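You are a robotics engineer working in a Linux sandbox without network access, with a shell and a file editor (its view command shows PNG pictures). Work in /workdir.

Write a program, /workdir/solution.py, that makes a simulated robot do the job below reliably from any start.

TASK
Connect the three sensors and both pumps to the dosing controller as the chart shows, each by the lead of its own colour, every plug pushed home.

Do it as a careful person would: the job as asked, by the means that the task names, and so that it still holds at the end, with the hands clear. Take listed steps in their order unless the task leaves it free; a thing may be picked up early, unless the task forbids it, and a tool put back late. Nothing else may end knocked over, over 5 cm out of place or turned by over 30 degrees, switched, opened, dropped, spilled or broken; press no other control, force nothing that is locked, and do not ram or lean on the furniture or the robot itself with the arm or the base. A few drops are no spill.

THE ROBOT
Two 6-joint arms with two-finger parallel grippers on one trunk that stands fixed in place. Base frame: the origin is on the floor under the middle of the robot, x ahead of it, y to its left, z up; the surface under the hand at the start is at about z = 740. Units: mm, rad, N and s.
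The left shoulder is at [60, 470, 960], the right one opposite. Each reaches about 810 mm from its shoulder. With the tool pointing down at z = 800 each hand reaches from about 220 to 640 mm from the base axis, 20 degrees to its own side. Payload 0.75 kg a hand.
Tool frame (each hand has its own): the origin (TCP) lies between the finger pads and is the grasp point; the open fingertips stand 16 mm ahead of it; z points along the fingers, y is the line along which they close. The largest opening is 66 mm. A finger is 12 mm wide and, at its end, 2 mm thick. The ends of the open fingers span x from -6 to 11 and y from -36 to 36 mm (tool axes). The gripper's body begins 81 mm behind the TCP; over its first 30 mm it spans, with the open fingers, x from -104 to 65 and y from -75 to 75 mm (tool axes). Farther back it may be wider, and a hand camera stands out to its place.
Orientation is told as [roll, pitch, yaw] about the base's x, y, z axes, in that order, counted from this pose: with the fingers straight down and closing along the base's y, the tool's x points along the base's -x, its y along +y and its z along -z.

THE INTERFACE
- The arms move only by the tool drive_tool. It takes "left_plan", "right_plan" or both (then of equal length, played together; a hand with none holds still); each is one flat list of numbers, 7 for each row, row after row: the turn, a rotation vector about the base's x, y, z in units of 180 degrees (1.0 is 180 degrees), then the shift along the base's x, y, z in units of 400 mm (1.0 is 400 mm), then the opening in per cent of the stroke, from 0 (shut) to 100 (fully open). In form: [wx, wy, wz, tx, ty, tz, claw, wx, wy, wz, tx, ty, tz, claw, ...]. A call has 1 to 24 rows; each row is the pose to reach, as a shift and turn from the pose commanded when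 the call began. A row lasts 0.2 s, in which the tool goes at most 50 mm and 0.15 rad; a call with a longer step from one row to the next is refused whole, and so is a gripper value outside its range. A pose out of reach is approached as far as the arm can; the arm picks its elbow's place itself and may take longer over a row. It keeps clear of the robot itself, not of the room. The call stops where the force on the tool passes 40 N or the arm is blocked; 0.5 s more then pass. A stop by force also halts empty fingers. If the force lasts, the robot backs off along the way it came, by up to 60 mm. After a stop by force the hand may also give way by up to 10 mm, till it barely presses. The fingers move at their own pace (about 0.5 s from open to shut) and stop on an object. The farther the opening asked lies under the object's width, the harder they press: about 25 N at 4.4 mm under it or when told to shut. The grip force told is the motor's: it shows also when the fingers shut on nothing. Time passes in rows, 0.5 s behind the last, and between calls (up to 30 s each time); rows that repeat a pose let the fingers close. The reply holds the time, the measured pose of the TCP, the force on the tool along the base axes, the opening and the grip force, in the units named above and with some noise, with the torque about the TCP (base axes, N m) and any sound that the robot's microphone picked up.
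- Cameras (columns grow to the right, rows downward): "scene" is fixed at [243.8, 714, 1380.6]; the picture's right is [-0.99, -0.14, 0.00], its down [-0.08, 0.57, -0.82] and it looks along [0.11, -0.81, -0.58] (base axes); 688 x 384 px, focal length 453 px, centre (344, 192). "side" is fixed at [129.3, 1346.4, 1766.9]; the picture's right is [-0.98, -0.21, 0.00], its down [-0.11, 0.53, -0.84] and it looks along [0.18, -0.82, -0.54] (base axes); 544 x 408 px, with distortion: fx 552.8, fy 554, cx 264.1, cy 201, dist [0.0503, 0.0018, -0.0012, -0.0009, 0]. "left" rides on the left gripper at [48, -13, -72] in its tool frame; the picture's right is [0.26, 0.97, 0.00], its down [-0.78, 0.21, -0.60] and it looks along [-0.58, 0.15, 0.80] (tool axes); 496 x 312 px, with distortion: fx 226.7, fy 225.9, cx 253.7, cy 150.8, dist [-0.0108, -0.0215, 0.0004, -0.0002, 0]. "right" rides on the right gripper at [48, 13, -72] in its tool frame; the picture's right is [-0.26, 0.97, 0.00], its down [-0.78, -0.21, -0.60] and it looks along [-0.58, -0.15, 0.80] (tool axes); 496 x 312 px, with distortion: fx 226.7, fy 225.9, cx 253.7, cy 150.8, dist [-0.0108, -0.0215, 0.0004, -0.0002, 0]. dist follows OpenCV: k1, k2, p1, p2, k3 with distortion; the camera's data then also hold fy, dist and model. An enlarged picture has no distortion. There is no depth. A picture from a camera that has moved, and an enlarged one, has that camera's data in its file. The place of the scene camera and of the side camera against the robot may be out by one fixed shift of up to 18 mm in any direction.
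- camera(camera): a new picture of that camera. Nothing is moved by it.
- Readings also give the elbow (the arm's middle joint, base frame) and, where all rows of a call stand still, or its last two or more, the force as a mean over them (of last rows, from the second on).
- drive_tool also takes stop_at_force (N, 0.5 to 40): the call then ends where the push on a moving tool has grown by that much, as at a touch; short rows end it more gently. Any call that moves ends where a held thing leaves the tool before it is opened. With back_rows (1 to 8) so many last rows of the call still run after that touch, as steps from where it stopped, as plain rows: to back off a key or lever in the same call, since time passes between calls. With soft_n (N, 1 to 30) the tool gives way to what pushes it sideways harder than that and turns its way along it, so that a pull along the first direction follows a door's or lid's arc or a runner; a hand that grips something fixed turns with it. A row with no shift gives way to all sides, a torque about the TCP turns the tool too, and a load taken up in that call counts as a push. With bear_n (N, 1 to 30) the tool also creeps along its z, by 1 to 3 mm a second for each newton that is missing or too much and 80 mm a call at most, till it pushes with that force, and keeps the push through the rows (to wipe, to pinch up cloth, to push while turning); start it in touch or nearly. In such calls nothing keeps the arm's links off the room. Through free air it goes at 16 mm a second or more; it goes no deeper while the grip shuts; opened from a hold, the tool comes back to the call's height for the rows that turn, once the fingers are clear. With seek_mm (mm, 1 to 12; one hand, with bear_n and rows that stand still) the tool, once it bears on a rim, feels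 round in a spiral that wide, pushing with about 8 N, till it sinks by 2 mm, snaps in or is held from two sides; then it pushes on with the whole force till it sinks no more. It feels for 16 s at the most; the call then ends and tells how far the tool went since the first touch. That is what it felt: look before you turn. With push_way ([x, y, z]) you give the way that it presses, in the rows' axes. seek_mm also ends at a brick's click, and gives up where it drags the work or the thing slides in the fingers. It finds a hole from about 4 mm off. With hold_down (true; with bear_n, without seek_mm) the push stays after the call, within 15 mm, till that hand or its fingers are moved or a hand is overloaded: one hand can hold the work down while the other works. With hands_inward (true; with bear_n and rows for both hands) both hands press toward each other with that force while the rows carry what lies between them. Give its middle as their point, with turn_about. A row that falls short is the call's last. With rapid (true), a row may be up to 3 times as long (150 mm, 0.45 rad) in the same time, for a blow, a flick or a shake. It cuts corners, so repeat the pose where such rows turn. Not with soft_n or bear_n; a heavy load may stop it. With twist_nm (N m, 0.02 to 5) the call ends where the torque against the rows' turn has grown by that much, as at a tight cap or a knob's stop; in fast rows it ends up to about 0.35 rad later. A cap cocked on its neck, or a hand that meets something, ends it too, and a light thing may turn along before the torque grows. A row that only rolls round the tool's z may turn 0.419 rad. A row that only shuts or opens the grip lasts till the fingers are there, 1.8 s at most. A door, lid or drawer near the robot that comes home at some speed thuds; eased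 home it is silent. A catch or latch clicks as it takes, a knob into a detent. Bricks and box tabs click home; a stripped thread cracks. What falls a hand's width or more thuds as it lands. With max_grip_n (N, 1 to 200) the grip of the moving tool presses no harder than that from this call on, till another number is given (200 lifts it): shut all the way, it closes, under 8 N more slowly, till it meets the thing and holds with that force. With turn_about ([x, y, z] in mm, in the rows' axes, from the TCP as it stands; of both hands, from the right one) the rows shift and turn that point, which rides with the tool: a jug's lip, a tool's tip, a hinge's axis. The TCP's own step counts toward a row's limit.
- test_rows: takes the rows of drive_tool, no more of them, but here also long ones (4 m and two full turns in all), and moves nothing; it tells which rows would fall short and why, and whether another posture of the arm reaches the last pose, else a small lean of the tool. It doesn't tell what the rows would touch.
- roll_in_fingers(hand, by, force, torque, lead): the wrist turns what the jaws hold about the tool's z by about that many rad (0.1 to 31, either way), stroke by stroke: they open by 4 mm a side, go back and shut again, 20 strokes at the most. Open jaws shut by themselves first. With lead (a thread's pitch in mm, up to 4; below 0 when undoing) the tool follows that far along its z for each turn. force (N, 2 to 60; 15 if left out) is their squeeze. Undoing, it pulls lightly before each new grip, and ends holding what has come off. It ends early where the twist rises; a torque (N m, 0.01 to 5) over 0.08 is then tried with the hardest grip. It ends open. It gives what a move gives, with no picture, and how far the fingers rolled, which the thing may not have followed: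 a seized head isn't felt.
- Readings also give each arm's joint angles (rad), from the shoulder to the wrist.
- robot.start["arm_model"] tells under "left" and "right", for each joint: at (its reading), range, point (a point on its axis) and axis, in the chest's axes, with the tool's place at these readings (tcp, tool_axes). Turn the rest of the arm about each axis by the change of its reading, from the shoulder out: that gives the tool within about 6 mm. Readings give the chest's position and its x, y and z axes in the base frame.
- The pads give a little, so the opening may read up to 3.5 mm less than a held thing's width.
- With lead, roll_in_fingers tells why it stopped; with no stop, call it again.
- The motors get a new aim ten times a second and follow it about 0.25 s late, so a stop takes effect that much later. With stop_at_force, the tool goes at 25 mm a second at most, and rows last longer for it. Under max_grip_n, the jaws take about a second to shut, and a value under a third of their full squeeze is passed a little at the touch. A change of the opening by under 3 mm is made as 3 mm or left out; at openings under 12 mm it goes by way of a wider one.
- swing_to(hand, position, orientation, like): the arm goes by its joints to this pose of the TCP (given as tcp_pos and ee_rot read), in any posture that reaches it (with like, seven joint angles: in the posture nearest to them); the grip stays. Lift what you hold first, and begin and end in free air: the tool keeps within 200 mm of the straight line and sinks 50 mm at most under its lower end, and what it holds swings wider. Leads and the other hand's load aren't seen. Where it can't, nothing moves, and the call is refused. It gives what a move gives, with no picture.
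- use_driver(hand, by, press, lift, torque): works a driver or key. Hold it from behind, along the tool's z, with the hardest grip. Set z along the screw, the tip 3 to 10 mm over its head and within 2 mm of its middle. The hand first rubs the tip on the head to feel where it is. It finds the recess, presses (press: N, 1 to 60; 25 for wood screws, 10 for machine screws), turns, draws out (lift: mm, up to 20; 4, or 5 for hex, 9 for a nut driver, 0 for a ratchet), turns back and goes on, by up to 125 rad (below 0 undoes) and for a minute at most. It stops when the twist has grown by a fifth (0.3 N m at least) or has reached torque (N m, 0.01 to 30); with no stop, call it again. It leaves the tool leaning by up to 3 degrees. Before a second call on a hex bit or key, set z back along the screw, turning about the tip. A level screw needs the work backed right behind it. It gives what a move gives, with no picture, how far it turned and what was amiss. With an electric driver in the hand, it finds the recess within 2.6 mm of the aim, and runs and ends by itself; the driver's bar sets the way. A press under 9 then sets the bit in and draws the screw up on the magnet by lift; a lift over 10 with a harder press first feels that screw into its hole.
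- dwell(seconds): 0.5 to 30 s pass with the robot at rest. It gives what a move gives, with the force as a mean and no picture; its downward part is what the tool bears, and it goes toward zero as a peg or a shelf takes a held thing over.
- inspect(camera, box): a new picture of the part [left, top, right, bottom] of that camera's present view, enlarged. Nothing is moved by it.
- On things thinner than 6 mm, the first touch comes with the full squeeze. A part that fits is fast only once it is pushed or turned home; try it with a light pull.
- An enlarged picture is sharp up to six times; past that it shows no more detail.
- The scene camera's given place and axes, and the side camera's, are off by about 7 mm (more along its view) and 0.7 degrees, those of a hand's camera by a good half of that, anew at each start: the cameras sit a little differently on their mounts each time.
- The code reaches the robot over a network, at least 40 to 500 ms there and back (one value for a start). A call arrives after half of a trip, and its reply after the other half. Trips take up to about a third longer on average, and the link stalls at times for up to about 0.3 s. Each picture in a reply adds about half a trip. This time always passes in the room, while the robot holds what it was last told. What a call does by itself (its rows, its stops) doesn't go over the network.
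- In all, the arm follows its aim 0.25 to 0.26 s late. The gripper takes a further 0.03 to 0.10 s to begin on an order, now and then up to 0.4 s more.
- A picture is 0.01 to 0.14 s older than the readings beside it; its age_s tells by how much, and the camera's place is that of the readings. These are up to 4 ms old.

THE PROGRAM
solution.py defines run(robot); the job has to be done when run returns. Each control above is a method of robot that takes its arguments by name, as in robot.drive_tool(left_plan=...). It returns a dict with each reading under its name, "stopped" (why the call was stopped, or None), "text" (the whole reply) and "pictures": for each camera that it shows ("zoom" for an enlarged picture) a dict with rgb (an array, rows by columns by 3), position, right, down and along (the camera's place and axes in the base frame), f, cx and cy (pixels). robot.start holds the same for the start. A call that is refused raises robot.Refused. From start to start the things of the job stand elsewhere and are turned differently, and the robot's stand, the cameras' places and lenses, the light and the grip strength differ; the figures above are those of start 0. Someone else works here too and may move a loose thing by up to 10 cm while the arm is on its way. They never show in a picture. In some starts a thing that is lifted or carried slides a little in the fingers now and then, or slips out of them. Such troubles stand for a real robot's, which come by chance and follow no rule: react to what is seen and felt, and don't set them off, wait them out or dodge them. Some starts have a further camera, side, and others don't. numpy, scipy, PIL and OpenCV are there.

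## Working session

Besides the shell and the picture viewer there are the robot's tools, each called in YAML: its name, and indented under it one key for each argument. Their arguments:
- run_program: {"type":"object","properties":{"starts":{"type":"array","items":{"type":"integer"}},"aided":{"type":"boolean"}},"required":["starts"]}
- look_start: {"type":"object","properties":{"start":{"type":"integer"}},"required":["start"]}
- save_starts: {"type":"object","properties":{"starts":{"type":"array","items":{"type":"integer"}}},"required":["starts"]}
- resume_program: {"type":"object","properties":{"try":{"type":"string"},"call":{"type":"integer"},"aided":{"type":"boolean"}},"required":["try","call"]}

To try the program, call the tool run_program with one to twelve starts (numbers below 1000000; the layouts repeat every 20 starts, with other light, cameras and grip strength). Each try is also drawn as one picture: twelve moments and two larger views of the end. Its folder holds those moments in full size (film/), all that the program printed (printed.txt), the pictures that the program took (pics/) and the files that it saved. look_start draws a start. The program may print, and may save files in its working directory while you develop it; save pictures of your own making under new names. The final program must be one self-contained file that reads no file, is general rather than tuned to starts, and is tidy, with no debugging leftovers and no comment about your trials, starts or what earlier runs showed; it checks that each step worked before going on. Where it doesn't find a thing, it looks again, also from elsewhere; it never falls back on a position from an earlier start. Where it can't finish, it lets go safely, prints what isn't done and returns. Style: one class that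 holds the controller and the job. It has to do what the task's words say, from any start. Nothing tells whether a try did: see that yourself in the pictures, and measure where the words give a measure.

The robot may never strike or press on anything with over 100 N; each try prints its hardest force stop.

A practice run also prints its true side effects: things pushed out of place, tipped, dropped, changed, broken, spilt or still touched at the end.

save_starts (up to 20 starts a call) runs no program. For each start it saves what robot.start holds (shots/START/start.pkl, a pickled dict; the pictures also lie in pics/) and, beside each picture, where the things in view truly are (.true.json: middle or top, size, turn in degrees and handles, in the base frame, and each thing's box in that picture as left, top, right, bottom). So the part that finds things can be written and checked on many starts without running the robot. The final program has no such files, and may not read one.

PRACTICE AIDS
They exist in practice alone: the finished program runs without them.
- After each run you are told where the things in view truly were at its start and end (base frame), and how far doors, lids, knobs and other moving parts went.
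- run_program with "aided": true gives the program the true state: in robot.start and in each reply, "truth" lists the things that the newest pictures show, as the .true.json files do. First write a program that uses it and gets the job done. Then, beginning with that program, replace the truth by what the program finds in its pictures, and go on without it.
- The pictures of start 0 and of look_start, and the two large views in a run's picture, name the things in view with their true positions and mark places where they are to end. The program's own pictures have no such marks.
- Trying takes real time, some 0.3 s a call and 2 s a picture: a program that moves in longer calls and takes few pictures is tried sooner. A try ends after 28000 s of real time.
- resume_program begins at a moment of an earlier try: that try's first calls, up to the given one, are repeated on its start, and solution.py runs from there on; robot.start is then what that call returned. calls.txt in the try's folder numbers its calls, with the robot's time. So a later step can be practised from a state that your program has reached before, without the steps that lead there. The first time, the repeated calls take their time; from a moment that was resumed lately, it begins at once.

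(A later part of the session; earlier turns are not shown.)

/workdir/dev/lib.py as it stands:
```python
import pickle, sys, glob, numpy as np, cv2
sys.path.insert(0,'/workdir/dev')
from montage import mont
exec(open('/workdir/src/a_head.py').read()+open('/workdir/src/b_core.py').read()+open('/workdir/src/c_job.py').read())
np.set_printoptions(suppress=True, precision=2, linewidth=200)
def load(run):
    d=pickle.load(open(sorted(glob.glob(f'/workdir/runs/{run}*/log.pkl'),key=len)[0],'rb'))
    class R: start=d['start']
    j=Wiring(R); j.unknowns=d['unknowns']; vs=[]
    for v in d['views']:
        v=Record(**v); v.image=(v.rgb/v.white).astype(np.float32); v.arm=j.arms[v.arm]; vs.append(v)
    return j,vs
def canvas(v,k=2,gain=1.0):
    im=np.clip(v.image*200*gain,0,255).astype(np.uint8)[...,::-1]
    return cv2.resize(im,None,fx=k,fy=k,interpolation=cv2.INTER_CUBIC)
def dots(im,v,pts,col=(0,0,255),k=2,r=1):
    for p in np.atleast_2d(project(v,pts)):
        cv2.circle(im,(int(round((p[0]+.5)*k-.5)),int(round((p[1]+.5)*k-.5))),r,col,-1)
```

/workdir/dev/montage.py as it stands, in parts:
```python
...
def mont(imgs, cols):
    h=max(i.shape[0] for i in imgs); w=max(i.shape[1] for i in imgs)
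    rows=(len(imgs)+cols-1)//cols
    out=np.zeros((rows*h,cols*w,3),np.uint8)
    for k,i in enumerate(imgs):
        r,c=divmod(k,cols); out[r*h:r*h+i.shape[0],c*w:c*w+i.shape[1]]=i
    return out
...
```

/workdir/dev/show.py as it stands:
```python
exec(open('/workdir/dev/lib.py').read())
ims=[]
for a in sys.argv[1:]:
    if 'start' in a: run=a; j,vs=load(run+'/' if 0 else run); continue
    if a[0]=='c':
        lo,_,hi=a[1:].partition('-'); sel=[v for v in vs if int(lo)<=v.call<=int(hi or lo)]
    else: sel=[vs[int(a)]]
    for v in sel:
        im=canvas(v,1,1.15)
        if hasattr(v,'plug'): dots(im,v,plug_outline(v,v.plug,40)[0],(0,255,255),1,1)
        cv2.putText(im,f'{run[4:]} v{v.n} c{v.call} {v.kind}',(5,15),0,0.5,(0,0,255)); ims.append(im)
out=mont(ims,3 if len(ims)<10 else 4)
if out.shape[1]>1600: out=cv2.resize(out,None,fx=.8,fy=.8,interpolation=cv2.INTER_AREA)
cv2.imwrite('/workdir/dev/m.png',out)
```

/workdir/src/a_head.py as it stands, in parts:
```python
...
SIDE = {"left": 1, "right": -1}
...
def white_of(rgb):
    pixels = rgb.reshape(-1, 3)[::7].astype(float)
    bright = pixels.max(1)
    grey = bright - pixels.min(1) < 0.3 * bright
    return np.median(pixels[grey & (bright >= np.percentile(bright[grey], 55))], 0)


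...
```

```bash
cd /workdir; head -30 runs/019_start20/dbg.txt | cut -c1-200; python3 dev/show.py 019_start20 0 1 2 3 4 5 6 7 8; python3 dev/sum.py 019 | sed 's/the force on the tool passed its limi[^]]*//g' | cut -c1-330 | grep -vE '^c[0-9]+ \w+ \w \([^)]*\) l\S+ t\S+ \$\S+( w1[0-9.]+)? P[0-9]+\+ (gap|...)=-?0\.[0-9]$' | grep -v '^$' | grep -vE '^CHECK c[0-9]+ t\S+( ...=-?0\.[0-9]){10}$'
```

```text
    move right c2 t2.8 to [ 250. -380. 1000.] err [-2.5 -2.2  5.7] [1.  0.6 0.2] F [6.2, 3.6, 4.1] 
    move left c3 t4.4 to [300. 200. 920.] err [-2.2  1.3  0.5] [ 0.1  0.4 -0.2] F [8.5, -10.4, -0.2] 
    move left c5 t6.2 to [280. 100. 940.] err [ 0.4 -0.1 -1.4] [ 0.  -0.7  0.3] F [-6.1, 11.9, -2.3] 
mount left True [-1.1  1.7  1.2]
    move left c7 t8.2 to [377.1  75.6 954.6] err [ 0.6 -6.   3.4] [-0.8 -0.3 -0.7] F [0.7, -2.1, 4.8] 
  rings v2 {} local [0. 0. 0.] [0. 0. 0.] row [0. 0. 0.] 0.0
    move left c9 t9.8 to [332.3  30.4 954.6] err [ -0.7   6.8 -11.5] [1.4 1.4 0.4] F [6.6, -13.7, -0.2] 
  rings v3 {} local [0. 0. 0.] [0. 0. 0.] row [0. 0. 0.] 0.0
    move left c11 t12.1 to [416.9 187.1 954.6] err [0.8 1.9 2.1] [ 0.4 -0.2  0.1] F [7.3, -8.9, -3.4] 
  rings v4 {} local [0. 0. 0.] [0. 0. 0.] row [0. 0. 0.] 0.0
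    move left c13 t13.9 to [302.3 183.6 954.6] err [-0.9 -1.9  4.2] [-1.  -0.3 -0.3] F [6.2, -10.4, 0.1] 
  rings v5 {} local [0. 0. 0.] [0. 0. 0.] row [0. 0. 0.] 0.0
    move left c15 t16.1 to [462.3  63.6 954.6] err [ -0.6   2.6 -10.9] [0.7 0.8 0.3] F [-10.7, 12.7, -2.5] 
  rings v6 {} local [0. 0. 0.] [0. 0. 0.] row [0. 0. 0.] 0.0
XX c16 t16.1 calibrate: the sockets were not found
    move left c17 t18.6 to [300. 200. 920.] err [ 2.6 -0.8  5.1] [ 0.3 -0.9  0. ] F [7.3, -9.8, -2.7] 
    move left c19 t20.3 to [280. 100. 940.] err [-1.6 -0.9 -1.2] [-0.1 -0.2 -0.1] F [-7.1, 12.1, -2.5] 
mount left True [-1.2  1.6  1.4]
    move left c21 t22.3 to [377.1  75.6 954.6] err [ 0.4 -4.6  3. ] [-0.7  0.  -0.3] F [2.0, -3.0, 5.7] 
  rings v9 {} local [0. 0. 0.] [0. 0. 0.] row [0. 0. 0.] 0.0
    move left c23 t24.0 to [332.3  30.4 954.6] err [ -0.6   5.6 -11.5] [1.1 1.  0.5] F [6.9, -14.6, -1.0] 
  rings v10 {} local [0. 0. 0.] [0. 0. 0.] row [0. 0. 0.] 0.0
    move left c25 t26.2 to [416.9 187.1 954.6] err [1.3 0.9 2.8] [ 0.3 -0.1 -0.2] F [9.0, -10.2, -0.9] 
  rings v11 {} local [0. 0. 0.] [0. 0. 0.] row [0. 0. 0.] 0.0
    move left c27 t28.1 to [302.3 183.6 954.6] err [0.3 1.1 4.4] [-0.4 -0.1  0. ] F [5.4, -11.9, 0.2] 
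  rings v12 {} local [0. 0. 0.] [0. 0. 0.] row [0. 0. 0.] 0.0
    move left c29 t30.4 to [462.3  63.6 954.6] err [ -2.5  -0.2 -13.8] [0.5 0.6 0.1] F [-9.9, 12.8, -2.9] 
  rings v13 {} local [0. 0. 0.] [0. 0. 0.] row [0. 0. 0.] 0.0
XX c30 t30.4 calibrate: the sockets were not found
    move left c31 t32.8 to [300. 200. 920.] err [ 1.7 -0.6  6.6] [ 0.1 -0.6 -0.1] F [7.8, -9.5, -1.8] 
===== 019_start18
END plugged 10 setbacks {} calls 390 t 487.6 wall 1036 cpu 25
===== 019_start19
c66 red r (502,29 h88 c0.0) l-32 t22 $8.5 w15.7 P4- [SHED c90] P4- P7+ gap=-0.6
c251 bld l (323,169 h-89 c0.0) l0 t22 $1.0 [!40N] P9- [SHED c279] P7+ gap=-0.1
c301 pud l (501,97 h94 c0.9) l-24 t-12 $19.2 [LAY c313 pud]
CHECK c426 t540.6 bld=-0.2 yed=0.3 grd=1.7 [AGAIN c432 grd 1.7] [!40N] P4- grd=0.1 blc=-0.4 yec=0.1 grc=2.5 [AGAIN c454 grc 2.5] P5- grc=-0.3 puc=-0.2 rec=0.9 [AGAIN c476 rec 0.9] [!40N] P6- rec=-0.4 pud=-0.4 red=-0.6
END plugged 10 setbacks {} calls 520 t 643.3 wall 1239 cpu 30
===== 019_start20
 [XX c16 t16.1 calibrate: the sockets were not found] [XX c30 t30.4 calibrate: the sockets were not found] [XX c44 t44.7 calibrate: the sockets were not found]
END plugged 0 setbacks {} calls 45 t 48.1 wall 77 cpu 2
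===== 019_start21
c31 grc l (498,163 h-124 c0.0) l16 t22 $3.8 [!40N] P9- [SHED c61] P3- [!40N] P9+ gap=-0.5
c255 puc r (376,-0 h96 c0.0) l0 t22 $10.0 [LAY c266 puc]
CHECK c401 t582.2 bld=0.0 yed=0.0 grd=0.5 blc=-0.4 yec=0.1 grc=-0.0 puc=-0.4 rec=1.0 [AGAIN c417 rec 1.0] [!40N] [!40N] [!40N] P3- rec=-0.5 pud=-0.5 red=-0.1
END plugged 10 setbacks {} calls 459 t 662.2 wall 1115 cpu 26
===== 019_start26
c322 pud r (373,-91 h66 c0.1C) l8 t22 $1.2 [TUG c325 pu(375,-88,746 h65 q0.64 c0.2C*)] [tug right [ 356.7 -124.3  755. ] to [ 326.7 -184.3  755. ] length 40]
END plugged 10 setbacks {} calls 389 t 502.6 wall 882 cpu 24
===== 019_start27
c326 bld l (309,131 h-87 c1.0C) l0 t17 $0.4 [TUG c328 bl(310,131,746 h-88 q0.60 c0.3C*)] [XX c330 t509.0 tug: the cord can't be gripped]
c332 bld l (310,130 h-87 c0.9C) l0 t27 $1.7 [TUG c334 bl(310,131,746 h-88 q0.59 c0.3C*)] [XX c336 t518.9 tug: the cord can't be gripped]
c338 bld l (310,131 h-87 c0.9C) l0 t27 $4.9 w13.7 [XX c348 t538.7 measure_held: the plug can't be made out between the fingers] [LAY c349 bld]
END plugged 10 setbacks {'blue': 3} calls 407 t 627.1 wall 1075 cpu 25
===== 019_start30
CHECK c348 t630.4 bld=-0.2 yed=-0.3 grd=-0.1 blc=-0.4 yec=-0.3 grc=-0.1 puc=None puc=-0.2 rec=-0.4 pud=-0.4 red=-0.0
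END plugged 10 setbacks {} calls 372 t 673.6 wall 1180 cpu 22
===== 019_start31
c33 red r (436,-223 h105 c0.0) l-32 t22 $9.2 w16.0 [XX c52 t88.4 move: the arm did not get there] [LAY c53 red] [XX c54 t91.4 move: the arm did not get there] [XX c56 t94.1 move: the arm did not get there]
c282 pud r (328,-208 h77 c0.4) l8 t22 $2.1 [XX c290 t419.2 pick: something is in the way of the fingers]
c363 puc r (301,-219 h73 c0.3) l8 t22 $2.7 [!40N] [XX c371 t531.3 move: stopped in row 3 (right hand): ]
END plugged 10 setbacks {'red': 1, 'purple': 2} calls 428 t 607.3 wall 1048 cpu 31
===== 019_start33
c98 grd l (422,7 h-116 c0.0) l32 t27 $10.6 w15.4 [XX c108 t142.6 measure_held: the plug can't be made out between the fingers] [LAY c109 grd]
c356 blc N (183,-120 h-109 c0.0) None [TUG c356 bl(183,-120,746 h-109 q0.88 c0.0*)] [tug left [222.9 -23.9 756.4] to [312.9   6.1 756.4] length 104]
END plugged 10 setbacks {'green': 1, 'blue': 0.5} calls 427 t 575.2 wall 951 cpu 29
===== 019_start35
c194 puc r (333,-123 h92 c0.0) l0 t22 $1.5 [!40N] P5+ gap=-0.4
c225 bld l (289,-64 h-125 c0.0) l8 t17 $1.1 P4- [SHED c249] P7+ gap=0.1
END plugged 10 setbacks {} calls 384 t 645.9 wall 1034 cpu 25
===== 019_start36
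c198 yec l (353,6 h-95 c0.3) l0 t22 $2.1 [TUG c200 ye(353,5,746 h-95 q0.86 c0.8C*)] [tug left [356.4  45.5 755. ] to [296.4 105.5 755. ] length 40]
END plugged 10 setbacks {} calls 395 t 524.3 wall 934 cpu 26
===== 019_start37
c35 red r (429,-55 h123 c0.0) l-32 t22 $9.8 w15.5 P1- [SHED c57] P4- P8+ gap=0.2
c159 grd l (447,44 h-102 c0.0) l24 t-12 $17.5 w15.8 [LAY c170 grd]
END plugged 10 setbacks {} calls 419 t 678.9 wall 1079 cpu 27
```

View /workdir/dev/m.png

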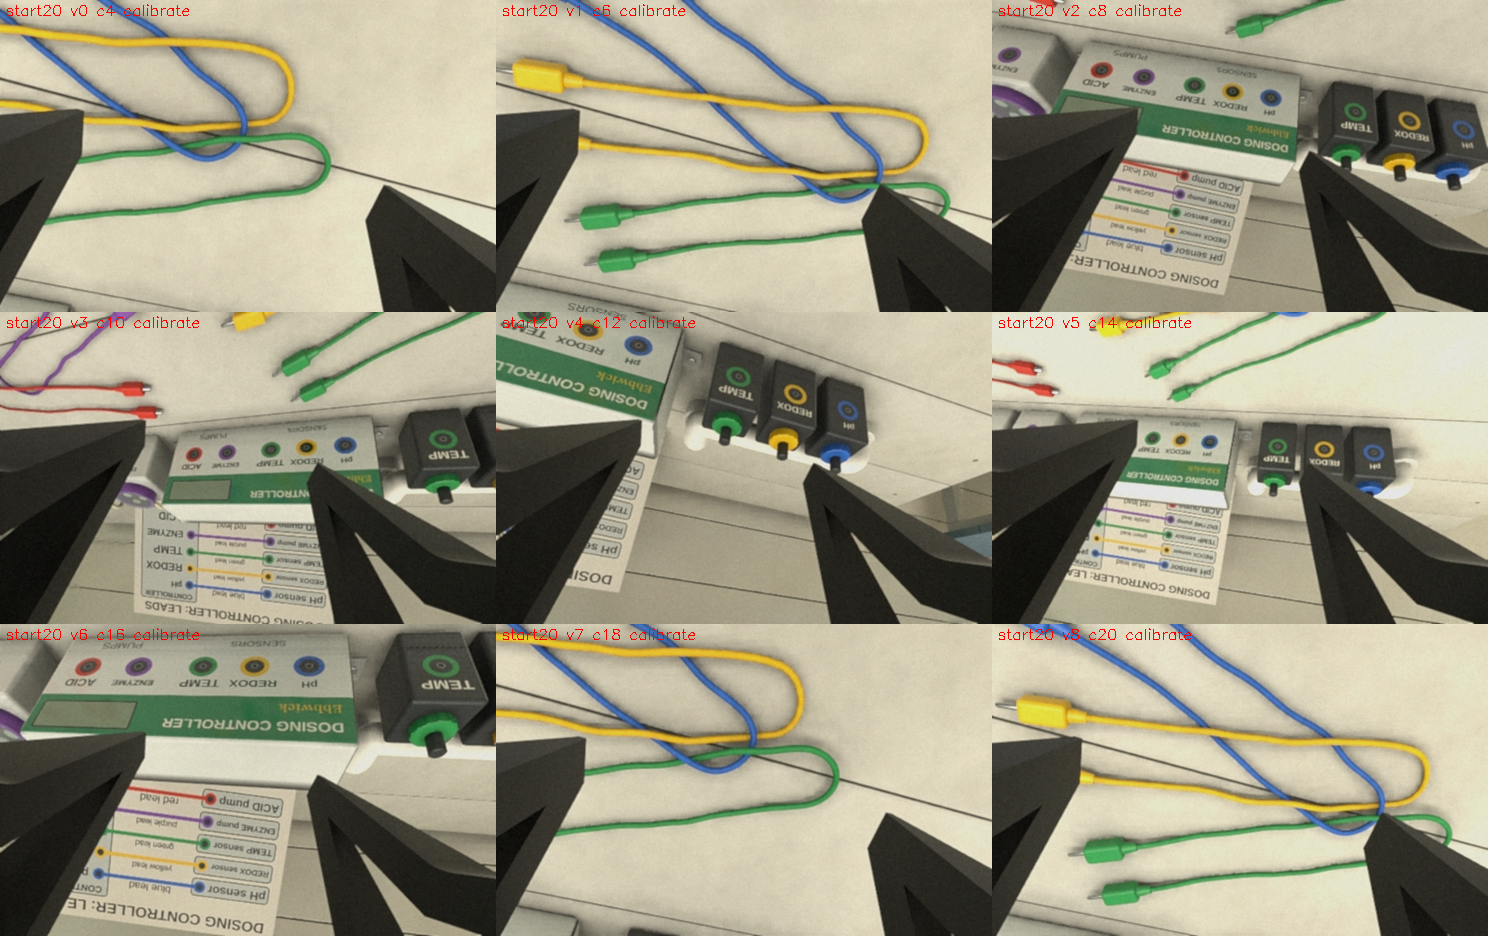

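```bash
cd /workdir; cat > dev/t34.py <<'E'
exec(open('/workdir/dev/lib.py').read())
import os
ims=[]
for d in sorted(glob.glob('/workdir/runs/01[459]_start*')):
    run=os.path.basename(d); D=pickle.load(open(d+'/log.pkl','rb'))
    for arm in SIDE:
        w=white_of(D['start']['pictures'][arm]['rgb']); vs=[v for v in D['views'] if v['arm']==arm]
        if not vs: continue
        ws=np.array([white_of(v['rgb']) for v in vs]); r=ws/ws[:,1:2]
        print(run,arm[0],w,(w/w[1])[[0,2]],'views',np.median(r,0)[[0,2]],'range',np.percentile(r[:,2],[2,98]),'level',np.percentile(ws[:,1],[5,50,95]).round())
    if run.endswith('t20'):
        ims=[D['start']['pictures'][a]['rgb'][...,::-1] for a in SIDE]+[D['views'][i]['rgb'][...,::-1] for i in (0,2,5,6)]
cv2.imwrite('dev/m.png',mont([np.ascontiguousarray(i) for i in ims],3))
E
python3 dev/t34.py
```

```text
014_start1 l [180. 182. 167.] [0.99 0.92] views [0.98 0.92] range [0.9  0.94] level [101. 137. 157.]
014_start1 r [193. 192. 174.] [1.01 0.91] views [1.   0.91] range [0.89 0.93] level [122. 156. 167.]
014_start13 l [182. 171. 151.] [1.06 0.88] views [1.06 0.88] range [0.87 0.9 ] level [ 99. 129. 150.]
014_start13 r [160. 156. 140.] [1.03 0.9 ] views [1.03 0.9 ] range [0.88 0.92] level [ 88. 109. 129.]
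014_start16 l [174. 172. 155.] [1.01 0.9 ] views [1.01 0.9 ] range [0.89 0.92] level [ 91. 114. 131.]
014_start16 r [147. 134. 115.] [1.1  0.86] views [1.1  0.87] range [0.85 0.88] level [ 83.  99. 116.]
014_start6 l [140. 143. 133.] [0.98 0.93] views [0.98 0.92] range [0.91 0.94] level [ 82. 112. 136.]
014_start6 r [145. 144. 128.] [1.01 0.89] views [1.   0.89] range [0.87 0.9 ] level [ 86. 103. 121.]
015_start10 l [148. 149. 142.] [0.99 0.95] views [0.98 0.95] range [0.94 0.97] level [ 86. 113. 130.]
015_start10 r [152. 150. 142.] [1.01 0.95] views [1.01 0.95] range [0.93 0.97] level [ 87. 114. 125.]
015_start12 l [190. 181. 163.] [1.05 0.9 ] views [1.05 0.89] range [0.89 0.91] level [ 86. 120. 143.]
015_start12 r [171. 167. 151.] [1.02 0.9 ] views [1.02 0.91] range [0.89 0.92] level [ 99. 128. 153.]
015_start14 l [144. 151. 144.] [0.95 0.95] views [0.95 0.96] range [0.94 0.97] level [ 92. 116. 132.]
015_start14 r [168. 167. 160.] [1.01 0.96] views [1.   0.96] range [0.94 0.97] level [101. 120. 136.]
015_start15 l [200. 182. 156.] [1.1  0.86] views [1.1  0.87] range [0.86 0.88] level [101. 127. 141.]
015_start15 r [182. 170. 147.] [1.07 0.86] views [1.06 0.87] range [0.86 0.89] level [105. 126. 142.]
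015_start17 l [208. 204. 183.] [1.02 0.9 ] views [1.01 0.89] range [0.88 0.91] level [113. 139. 161.]
015_start17 r [176. 183. 173.] [0.96 0.95] views [0.96 0.95] range [0.94 0.97] level [116. 140. 165.]
015_start2 l [197. 193. 172.] [1.02 0.89] views [1.01 0.89] range [0.88 0.91] level [109. 140. 160.]
015_start2 r [196. 205. 190.] [0.96 0.93] views [0.95 0.93] range [0.92 0.95] level [122. 152. 174.]
015_start3 l [174. 159. 139.] [1.09 0.87] views [1.09 0.88] range [0.86 0.89] level [ 84. 113. 130.]
015_start3 r [154. 149. 136.] [1.03 0.91] views [1.02 0.91] range [0.89 0.93] level [ 90. 113. 126.]
015_start4 l [188. 187. 172.] [1.01 0.92] views [1.   0.92] range [0.91 0.94] level [108. 139. 154.]
015_start4 r [158. 162. 153.] [0.98 0.94] views [0.97 0.95] range [0.94 0.97] level [101. 127. 141.]
015_start5 l [215. 219. 197.] [0.98 0.9 ] views [0.98 0.9 ] range [0.89 0.92] level [118. 164. 199.]
015_start5 r [171. 168. 149.] [1.02 0.89] views [1.01 0.89] range [0.88 0.91] level [108. 140. 176.]
015_start7 l [206. 201. 182.] [1.02 0.91] views [1.02 0.9 ] range [0.89 0.92] level [114. 145. 160.]
015_start7 r [193. 187. 166.] [1.03 0.89] views [1.02 0.89] range [0.87 0.9 ] level [110. 142. 170.]
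015_start8 l [182. 165. 141.] [1.1  0.85] views [1.1  0.85] range [0.85 0.86] level [ 99. 125. 155.]
015_start8 r [194. 193. 174.] [1.01 0.9 ] views [1.   0.91] range [0.89 0.92] level [107. 131. 166.]
015_start9 l [164. 167. 150.] [0.98 0.9 ] views [0.97 0.9 ] range [0.89 0.91] level [ 90. 116. 130.]
015_start9 r [168. 156. 135.] [1.08 0.87] views [1.07 0.87] range [0.86 0.88] level [ 93. 116. 132.]
019_start18 l [176. 177. 163.] [0.99 0.92] views [0.99 0.92] range [0.91 0.93] level [ 96. 130. 163.]
019_start18 r [153. 156. 144.] [0.98 0.92] views [0.98 0.93] range [0.92 0.95] level [ 80. 107. 135.]
019_start19 l [178. 183. 189.] [0.97 1.03] views [0.97 1.03] range [1.02 1.06] level [ 86. 114. 157.]
019_start19 r [166. 174. 166.] [0.95 0.95] views [0.95 0.97] range [0.95 0.98] level [ 95. 117. 153.]
019_start20 l [255. 255. 253.] [1.   0.99] views [1.03 0.87] range [0.87 0.88] level [203. 224. 246.]
019_start21 l [178. 178. 171.] [1.   0.96] views [0.99 0.96] range [0.94 0.98] level [ 93. 113. 147.]
019_start21 r [159. 159. 150.] [1.   0.94] views [0.99 0.95] range [0.93 0.96] level [ 88. 110. 134.]
019_start26 l [156. 145. 123.] [1.08 0.85] views [1.08 0.84] range [0.83 0.86] level [ 82. 104. 124.]
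019_start26 r [147. 138. 118.] [1.07 0.86] views [1.06 0.86] range [0.84 0.87] level [ 80.  98. 115.]
019_start27 l [176. 164. 143.] [1.07 0.87] views [1.08 0.87] range [0.86 0.88] level [ 93. 119. 138.]
019_start27 r [169. 155. 132.] [1.09 0.85] views [1.09 0.86] range [0.85 0.87] level [ 94. 120. 133.]
019_start30 l [184. 176. 159.] [1.05 0.9 ] views [1.05 0.9 ] range [0.89 0.91] level [ 87. 111. 139.]
019_start30 r [166. 176. 164.] [0.94 0.93] views [0.93 0.93] range [0.92 0.95] level [104. 124. 151.]
019_start31 l [183. 177. 160.] [1.03 0.9 ] views [1.03 0.91] range [0.89 0.92] level [ 97. 129. 144.]
019_start31 r [136. 135. 124.] [1.01 0.92] views [1.01 0.92] range [0.9  0.95] level [ 86. 112. 127.]
019_start33 l [146. 148. 136.] [0.99 0.92] views [0.98 0.92] range [0.91 0.93] level [ 86. 114. 145.]
019_start33 r [127. 130. 117.] [0.98 0.9 ] views [0.97 0.9 ] range [0.89 0.92] level [ 73.  97. 120.]
019_start35 l [198. 187. 158.] [1.06 0.84] views [1.06 0.84] range [0.83 0.86] level [102. 136. 164.]
019_start35 r [213. 194. 163.] [1.1  0.84] views [1.1  0.84] range [0.83 0.85] level [105. 144. 163.]
019_start36 l [173. 179. 166.] [0.97 0.93] views [0.96 0.93] range [0.91 0.94] level [100. 136. 169.]
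019_start36 r [161. 172. 164.] [0.94 0.95] views [0.93 0.96] range [0.95 0.98] level [ 89. 118. 142.]
019_start37 l [137. 134. 122.] [1.02 0.91] views [1.02 0.91] range [0.89 0.92] level [ 72.  94. 116.]
019_start37 r [148. 143. 132.] [1.03 0.92] views [1.03 0.93] range [0.92 0.95] level [ 88. 107. 133.]
```

View /workdir/dev/m.png

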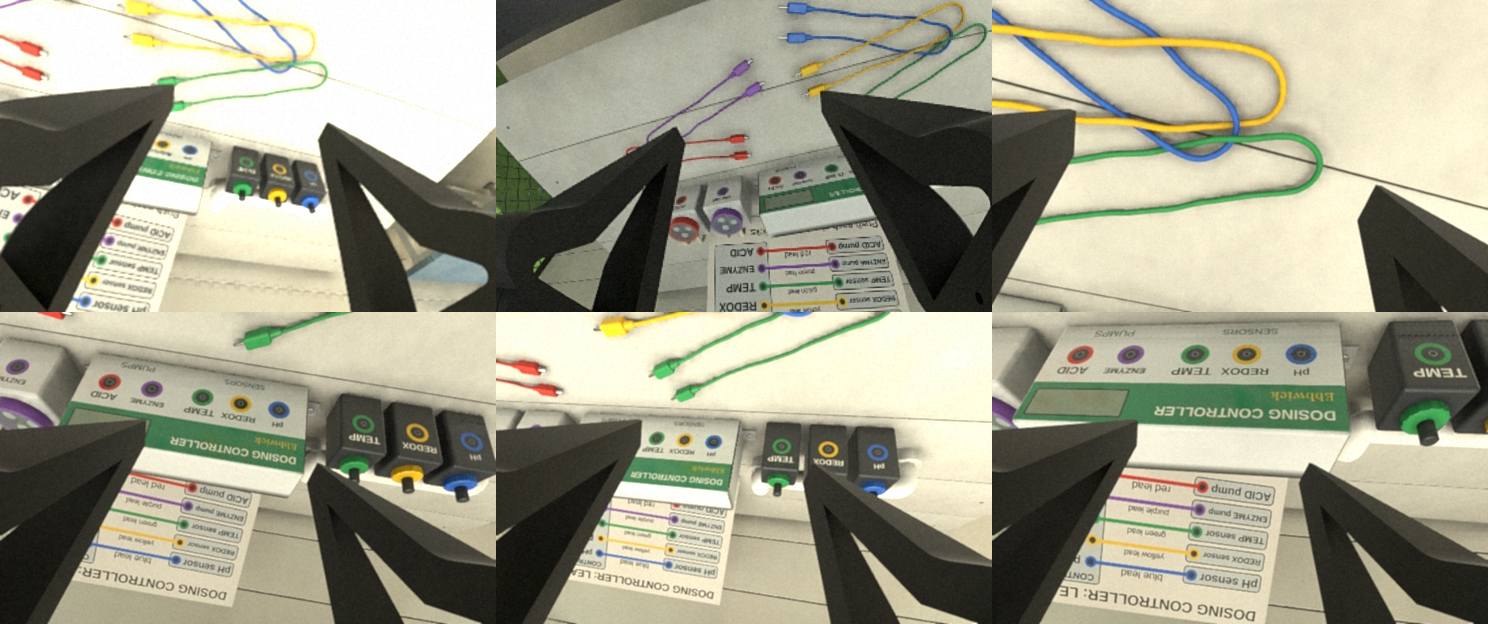

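save_starts:
  starts: [20,38,39,40,41,42,43,44,45,46,47,48,49,50,51,52,53,54,55,56]

```text
shots/20: start.pkl, pics/000_scene.true.json, pics/000_right.true.json, pics/000_left.true.json, pics/000_side.true.json
shots/38: start.pkl, pics/000_scene.true.json, pics/000_right.true.json, pics/000_left.true.json, pics/000_side.true.json
shots/39: start.pkl, pics/000_scene.true.json, pics/000_right.true.json, pics/000_left.true.json, pics/000_side.true.json
shots/40: start.pkl, pics/000_scene.true.json, pics/000_right.true.json, pics/000_left.true.json, pics/000_side.true.json
shots/41: start.pkl, pics/000_scene.true.json, pics/000_right.true.json, pics/000_left.true.json, pics/000_side.true.json
shots/42: start.pkl, pics/000_scene.true.json, pics/000_right.true.json, pics/000_left.true.json, pics/000_side.true.json
shots/43: start.pkl, pics/000_scene.true.json, pics/000_right.true.json, pics/000_left.true.json, pics/000_side.true.json
shots/44: start.pkl, pics/000_scene.true.json, pics/000_right.true.json, pics/000_left.true.json, pics/000_side.true.json
shots/45: start.pkl, pics/000_scene.true.json, pics/000_right.true.json, pics/000_left.true.json, pics/000_side.true.json
shots/46: start.pkl, pics/000_scene.true.json, pics/000_right.true.json, pics/000_left.true.json, pics/000_side.true.json
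shots/47: start.pkl, pics/000_scene.true.json, pics/000_right.true.json, pics/000_left.true.json, pics/000_side.true.json
shots/48: start.pkl, pics/000_scene.true.json, pics/000_right.true.json, pics/000_left.true.json, pics/000_side.true.json
shots/49: start.pkl, pics/000_scene.true.json, pics/000_right.true.json, pics/000_left.true.json, pics/000_side.true.json
shots/50: start.pkl, pics/000_scene.true.json, pics/000_right.true.json, pics/000_left.true.json, pics/000_side.true.json
shots/51: start.pkl, pics/000_scene.true.json, pics/000_right.true.json, pics/000_left.true.json, pics/000_side.true.json
shots/52: start.pkl, pics/000_scene.true.json, pics/000_right.true.json, pics/000_left.true.json, pics/000_side.true.json
shots/53: start.pkl, pics/000_scene.true.json, pics/000_right.true.json, pics/000_left.true.json, pics/000_side.true.json
shots/54: start.pkl, pics/000_scene.true.json, pics/000_right.true.json, pics/000_left.true.json, pics/000_side.true.json
shots/55: start.pkl, pics/000_scene.true.json, pics/000_right.true.json, pics/000_left.true.json, pics/000_side.true.json
shots/56: start.pkl, pics/000_scene.true.json, pics/000_right.true.json, pics/000_left.true.json, pics/000_side.true.json
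```

save_starts:
  starts: [57,58,59,60,61,62,63,64,65,66,67,68,69,70,71,72,73,74,75,76]

```text
shots/57: start.pkl, pics/000_scene.true.json, pics/000_right.true.json, pics/000_left.true.json, pics/000_side.true.json
shots/58: start.pkl, pics/000_scene.true.json, pics/000_right.true.json, pics/000_left.true.json, pics/000_side.true.json
shots/59: start.pkl, pics/000_scene.true.json, pics/000_right.true.json, pics/000_left.true.json, pics/000_side.true.json
shots/60: start.pkl, pics/000_scene.true.json, pics/000_right.true.json, pics/000_left.true.json, pics/000_side.true.json
shots/61: start.pkl, pics/000_scene.true.json, pics/000_right.true.json, pics/000_left.true.json, pics/000_side.true.json
shots/62: start.pkl, pics/000_scene.true.json, pics/000_right.true.json, pics/000_left.true.json, pics/000_side.true.json
shots/63: start.pkl, pics/000_scene.true.json, pics/000_right.true.json, pics/000_left.true.json, pics/000_side.true.json
shots/64: start.pkl, pics/000_scene.true.json, pics/000_right.true.json, pics/000_left.true.json, pics/000_side.true.json
shots/65: start.pkl, pics/000_scene.true.json, pics/000_right.true.json, pics/000_left.true.json, pics/000_side.true.json
shots/66: start.pkl, pics/000_scene.true.json, pics/000_right.true.json, pics/000_left.true.json, pics/000_side.true.json
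shots/67: start.pkl, pics/000_scene.true.json, pics/000_right.true.json, pics/000_left.true.json, pics/000_side.true.json
shots/68: start.pkl, pics/000_scene.true.json, pics/000_right.true.json, pics/000_left.true.json, pics/000_side.true.json
shots/69: start.pkl, pics/000_scene.true.json, pics/000_right.true.json, pics/000_left.true.json, pics/000_side.true.json
shots/70: start.pkl, pics/000_scene.true.json, pics/000_right.true.json, pics/000_left.true.json, pics/000_side.true.json
shots/71: start.pkl, pics/000_scene.true.json, pics/000_right.true.json, pics/000_left.true.json, pics/000_side.true.json
shots/72: start.pkl, pics/000_scene.true.json, pics/000_right.true.json, pics/000_left.true.json, pics/000_side.true.json
shots/73: start.pkl, pics/000_scene.true.json, pics/000_right.true.json, pics/000_left.true.json, pics/000_side.true.json
shots/74: start.pkl, pics/000_scene.true.json, pics/000_right.true.json, pics/000_left.true.json, pics/000_side.true.json
shots/75: start.pkl, pics/000_scene.true.json, pics/000_right.true.json, pics/000_left.true.json, pics/000_side.true.json
shots/76: start.pkl, pics/000_scene.true.json, pics/000_right.true.json, pics/000_left.true.json, pics/000_side.true.json
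```

save_starts:
  starts: [77,78,79,80,81,82,83,84,85,86,87,88,89,90,91,92,93,94,95,96]

```text
shots/77: start.pkl, pics/000_scene.true.json, pics/000_right.true.json, pics/000_left.true.json, pics/000_side.true.json
shots/78: start.pkl, pics/000_scene.true.json, pics/000_right.true.json, pics/000_left.true.json, pics/000_side.true.json
shots/79: start.pkl, pics/000_scene.true.json, pics/000_right.true.json, pics/000_left.true.json, pics/000_side.true.json
shots/80: start.pkl, pics/000_scene.true.json, pics/000_right.true.json, pics/000_left.true.json, pics/000_side.true.json
shots/81: start.pkl, pics/000_scene.true.json, pics/000_right.true.json, pics/000_left.true.json, pics/000_side.true.json
shots/82: start.pkl, pics/000_scene.true.json, pics/000_right.true.json, pics/000_left.true.json, pics/000_side.true.json
shots/83: start.pkl, pics/000_scene.true.json, pics/000_right.true.json, pics/000_left.true.json, pics/000_side.true.json
shots/84: start.pkl, pics/000_scene.true.json, pics/000_right.true.json, pics/000_left.true.json, pics/000_side.true.json
shots/85: start.pkl, pics/000_scene.true.json, pics/000_right.true.json, pics/000_left.true.json, pics/000_side.true.json
shots/86: start.pkl, pics/000_scene.true.json, pics/000_right.true.json, pics/000_left.true.json, pics/000_side.true.json
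shots/87: start.pkl, pics/000_scene.true.json, pics/000_right.true.json, pics/000_left.true.json, pics/000_side.true.json
shots/88: start.pkl, pics/000_scene.true.json, pics/000_right.true.json, pics/000_left.true.json, pics/000_side.true.json
shots/89: start.pkl, pics/000_scene.true.json, pics/000_right.true.json, pics/000_left.true.json, pics/000_side.true.json
shots/90: start.pkl, pics/000_scene.true.json, pics/000_right.true.json, pics/000_left.true.json, pics/000_side.true.json
shots/91: start.pkl, pics/000_scene.true.json, pics/000_right.true.json, pics/000_left.true.json, pics/000_side.true.json
shots/92: start.pkl, pics/000_scene.true.json, pics/000_right.true.json, pics/000_left.true.json, pics/000_side.true.json
shots/93: start.pkl, pics/000_scene.true.json, pics/000_right.true.json, pics/000_left.true.json, pics/000_side.true.json
shots/94: start.pkl, pics/000_scene.true.json, pics/000_right.true.json, pics/000_left.true.json, pics/000_side.true.json
shots/95: start.pkl, pics/000_scene.true.json, pics/000_right.true.json, pics/000_left.true.json, pics/000_side.true.json
shots/96: start.pkl, pics/000_scene.true.json, pics/000_right.true.json, pics/000_left.true.json, pics/000_side.true.json
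```

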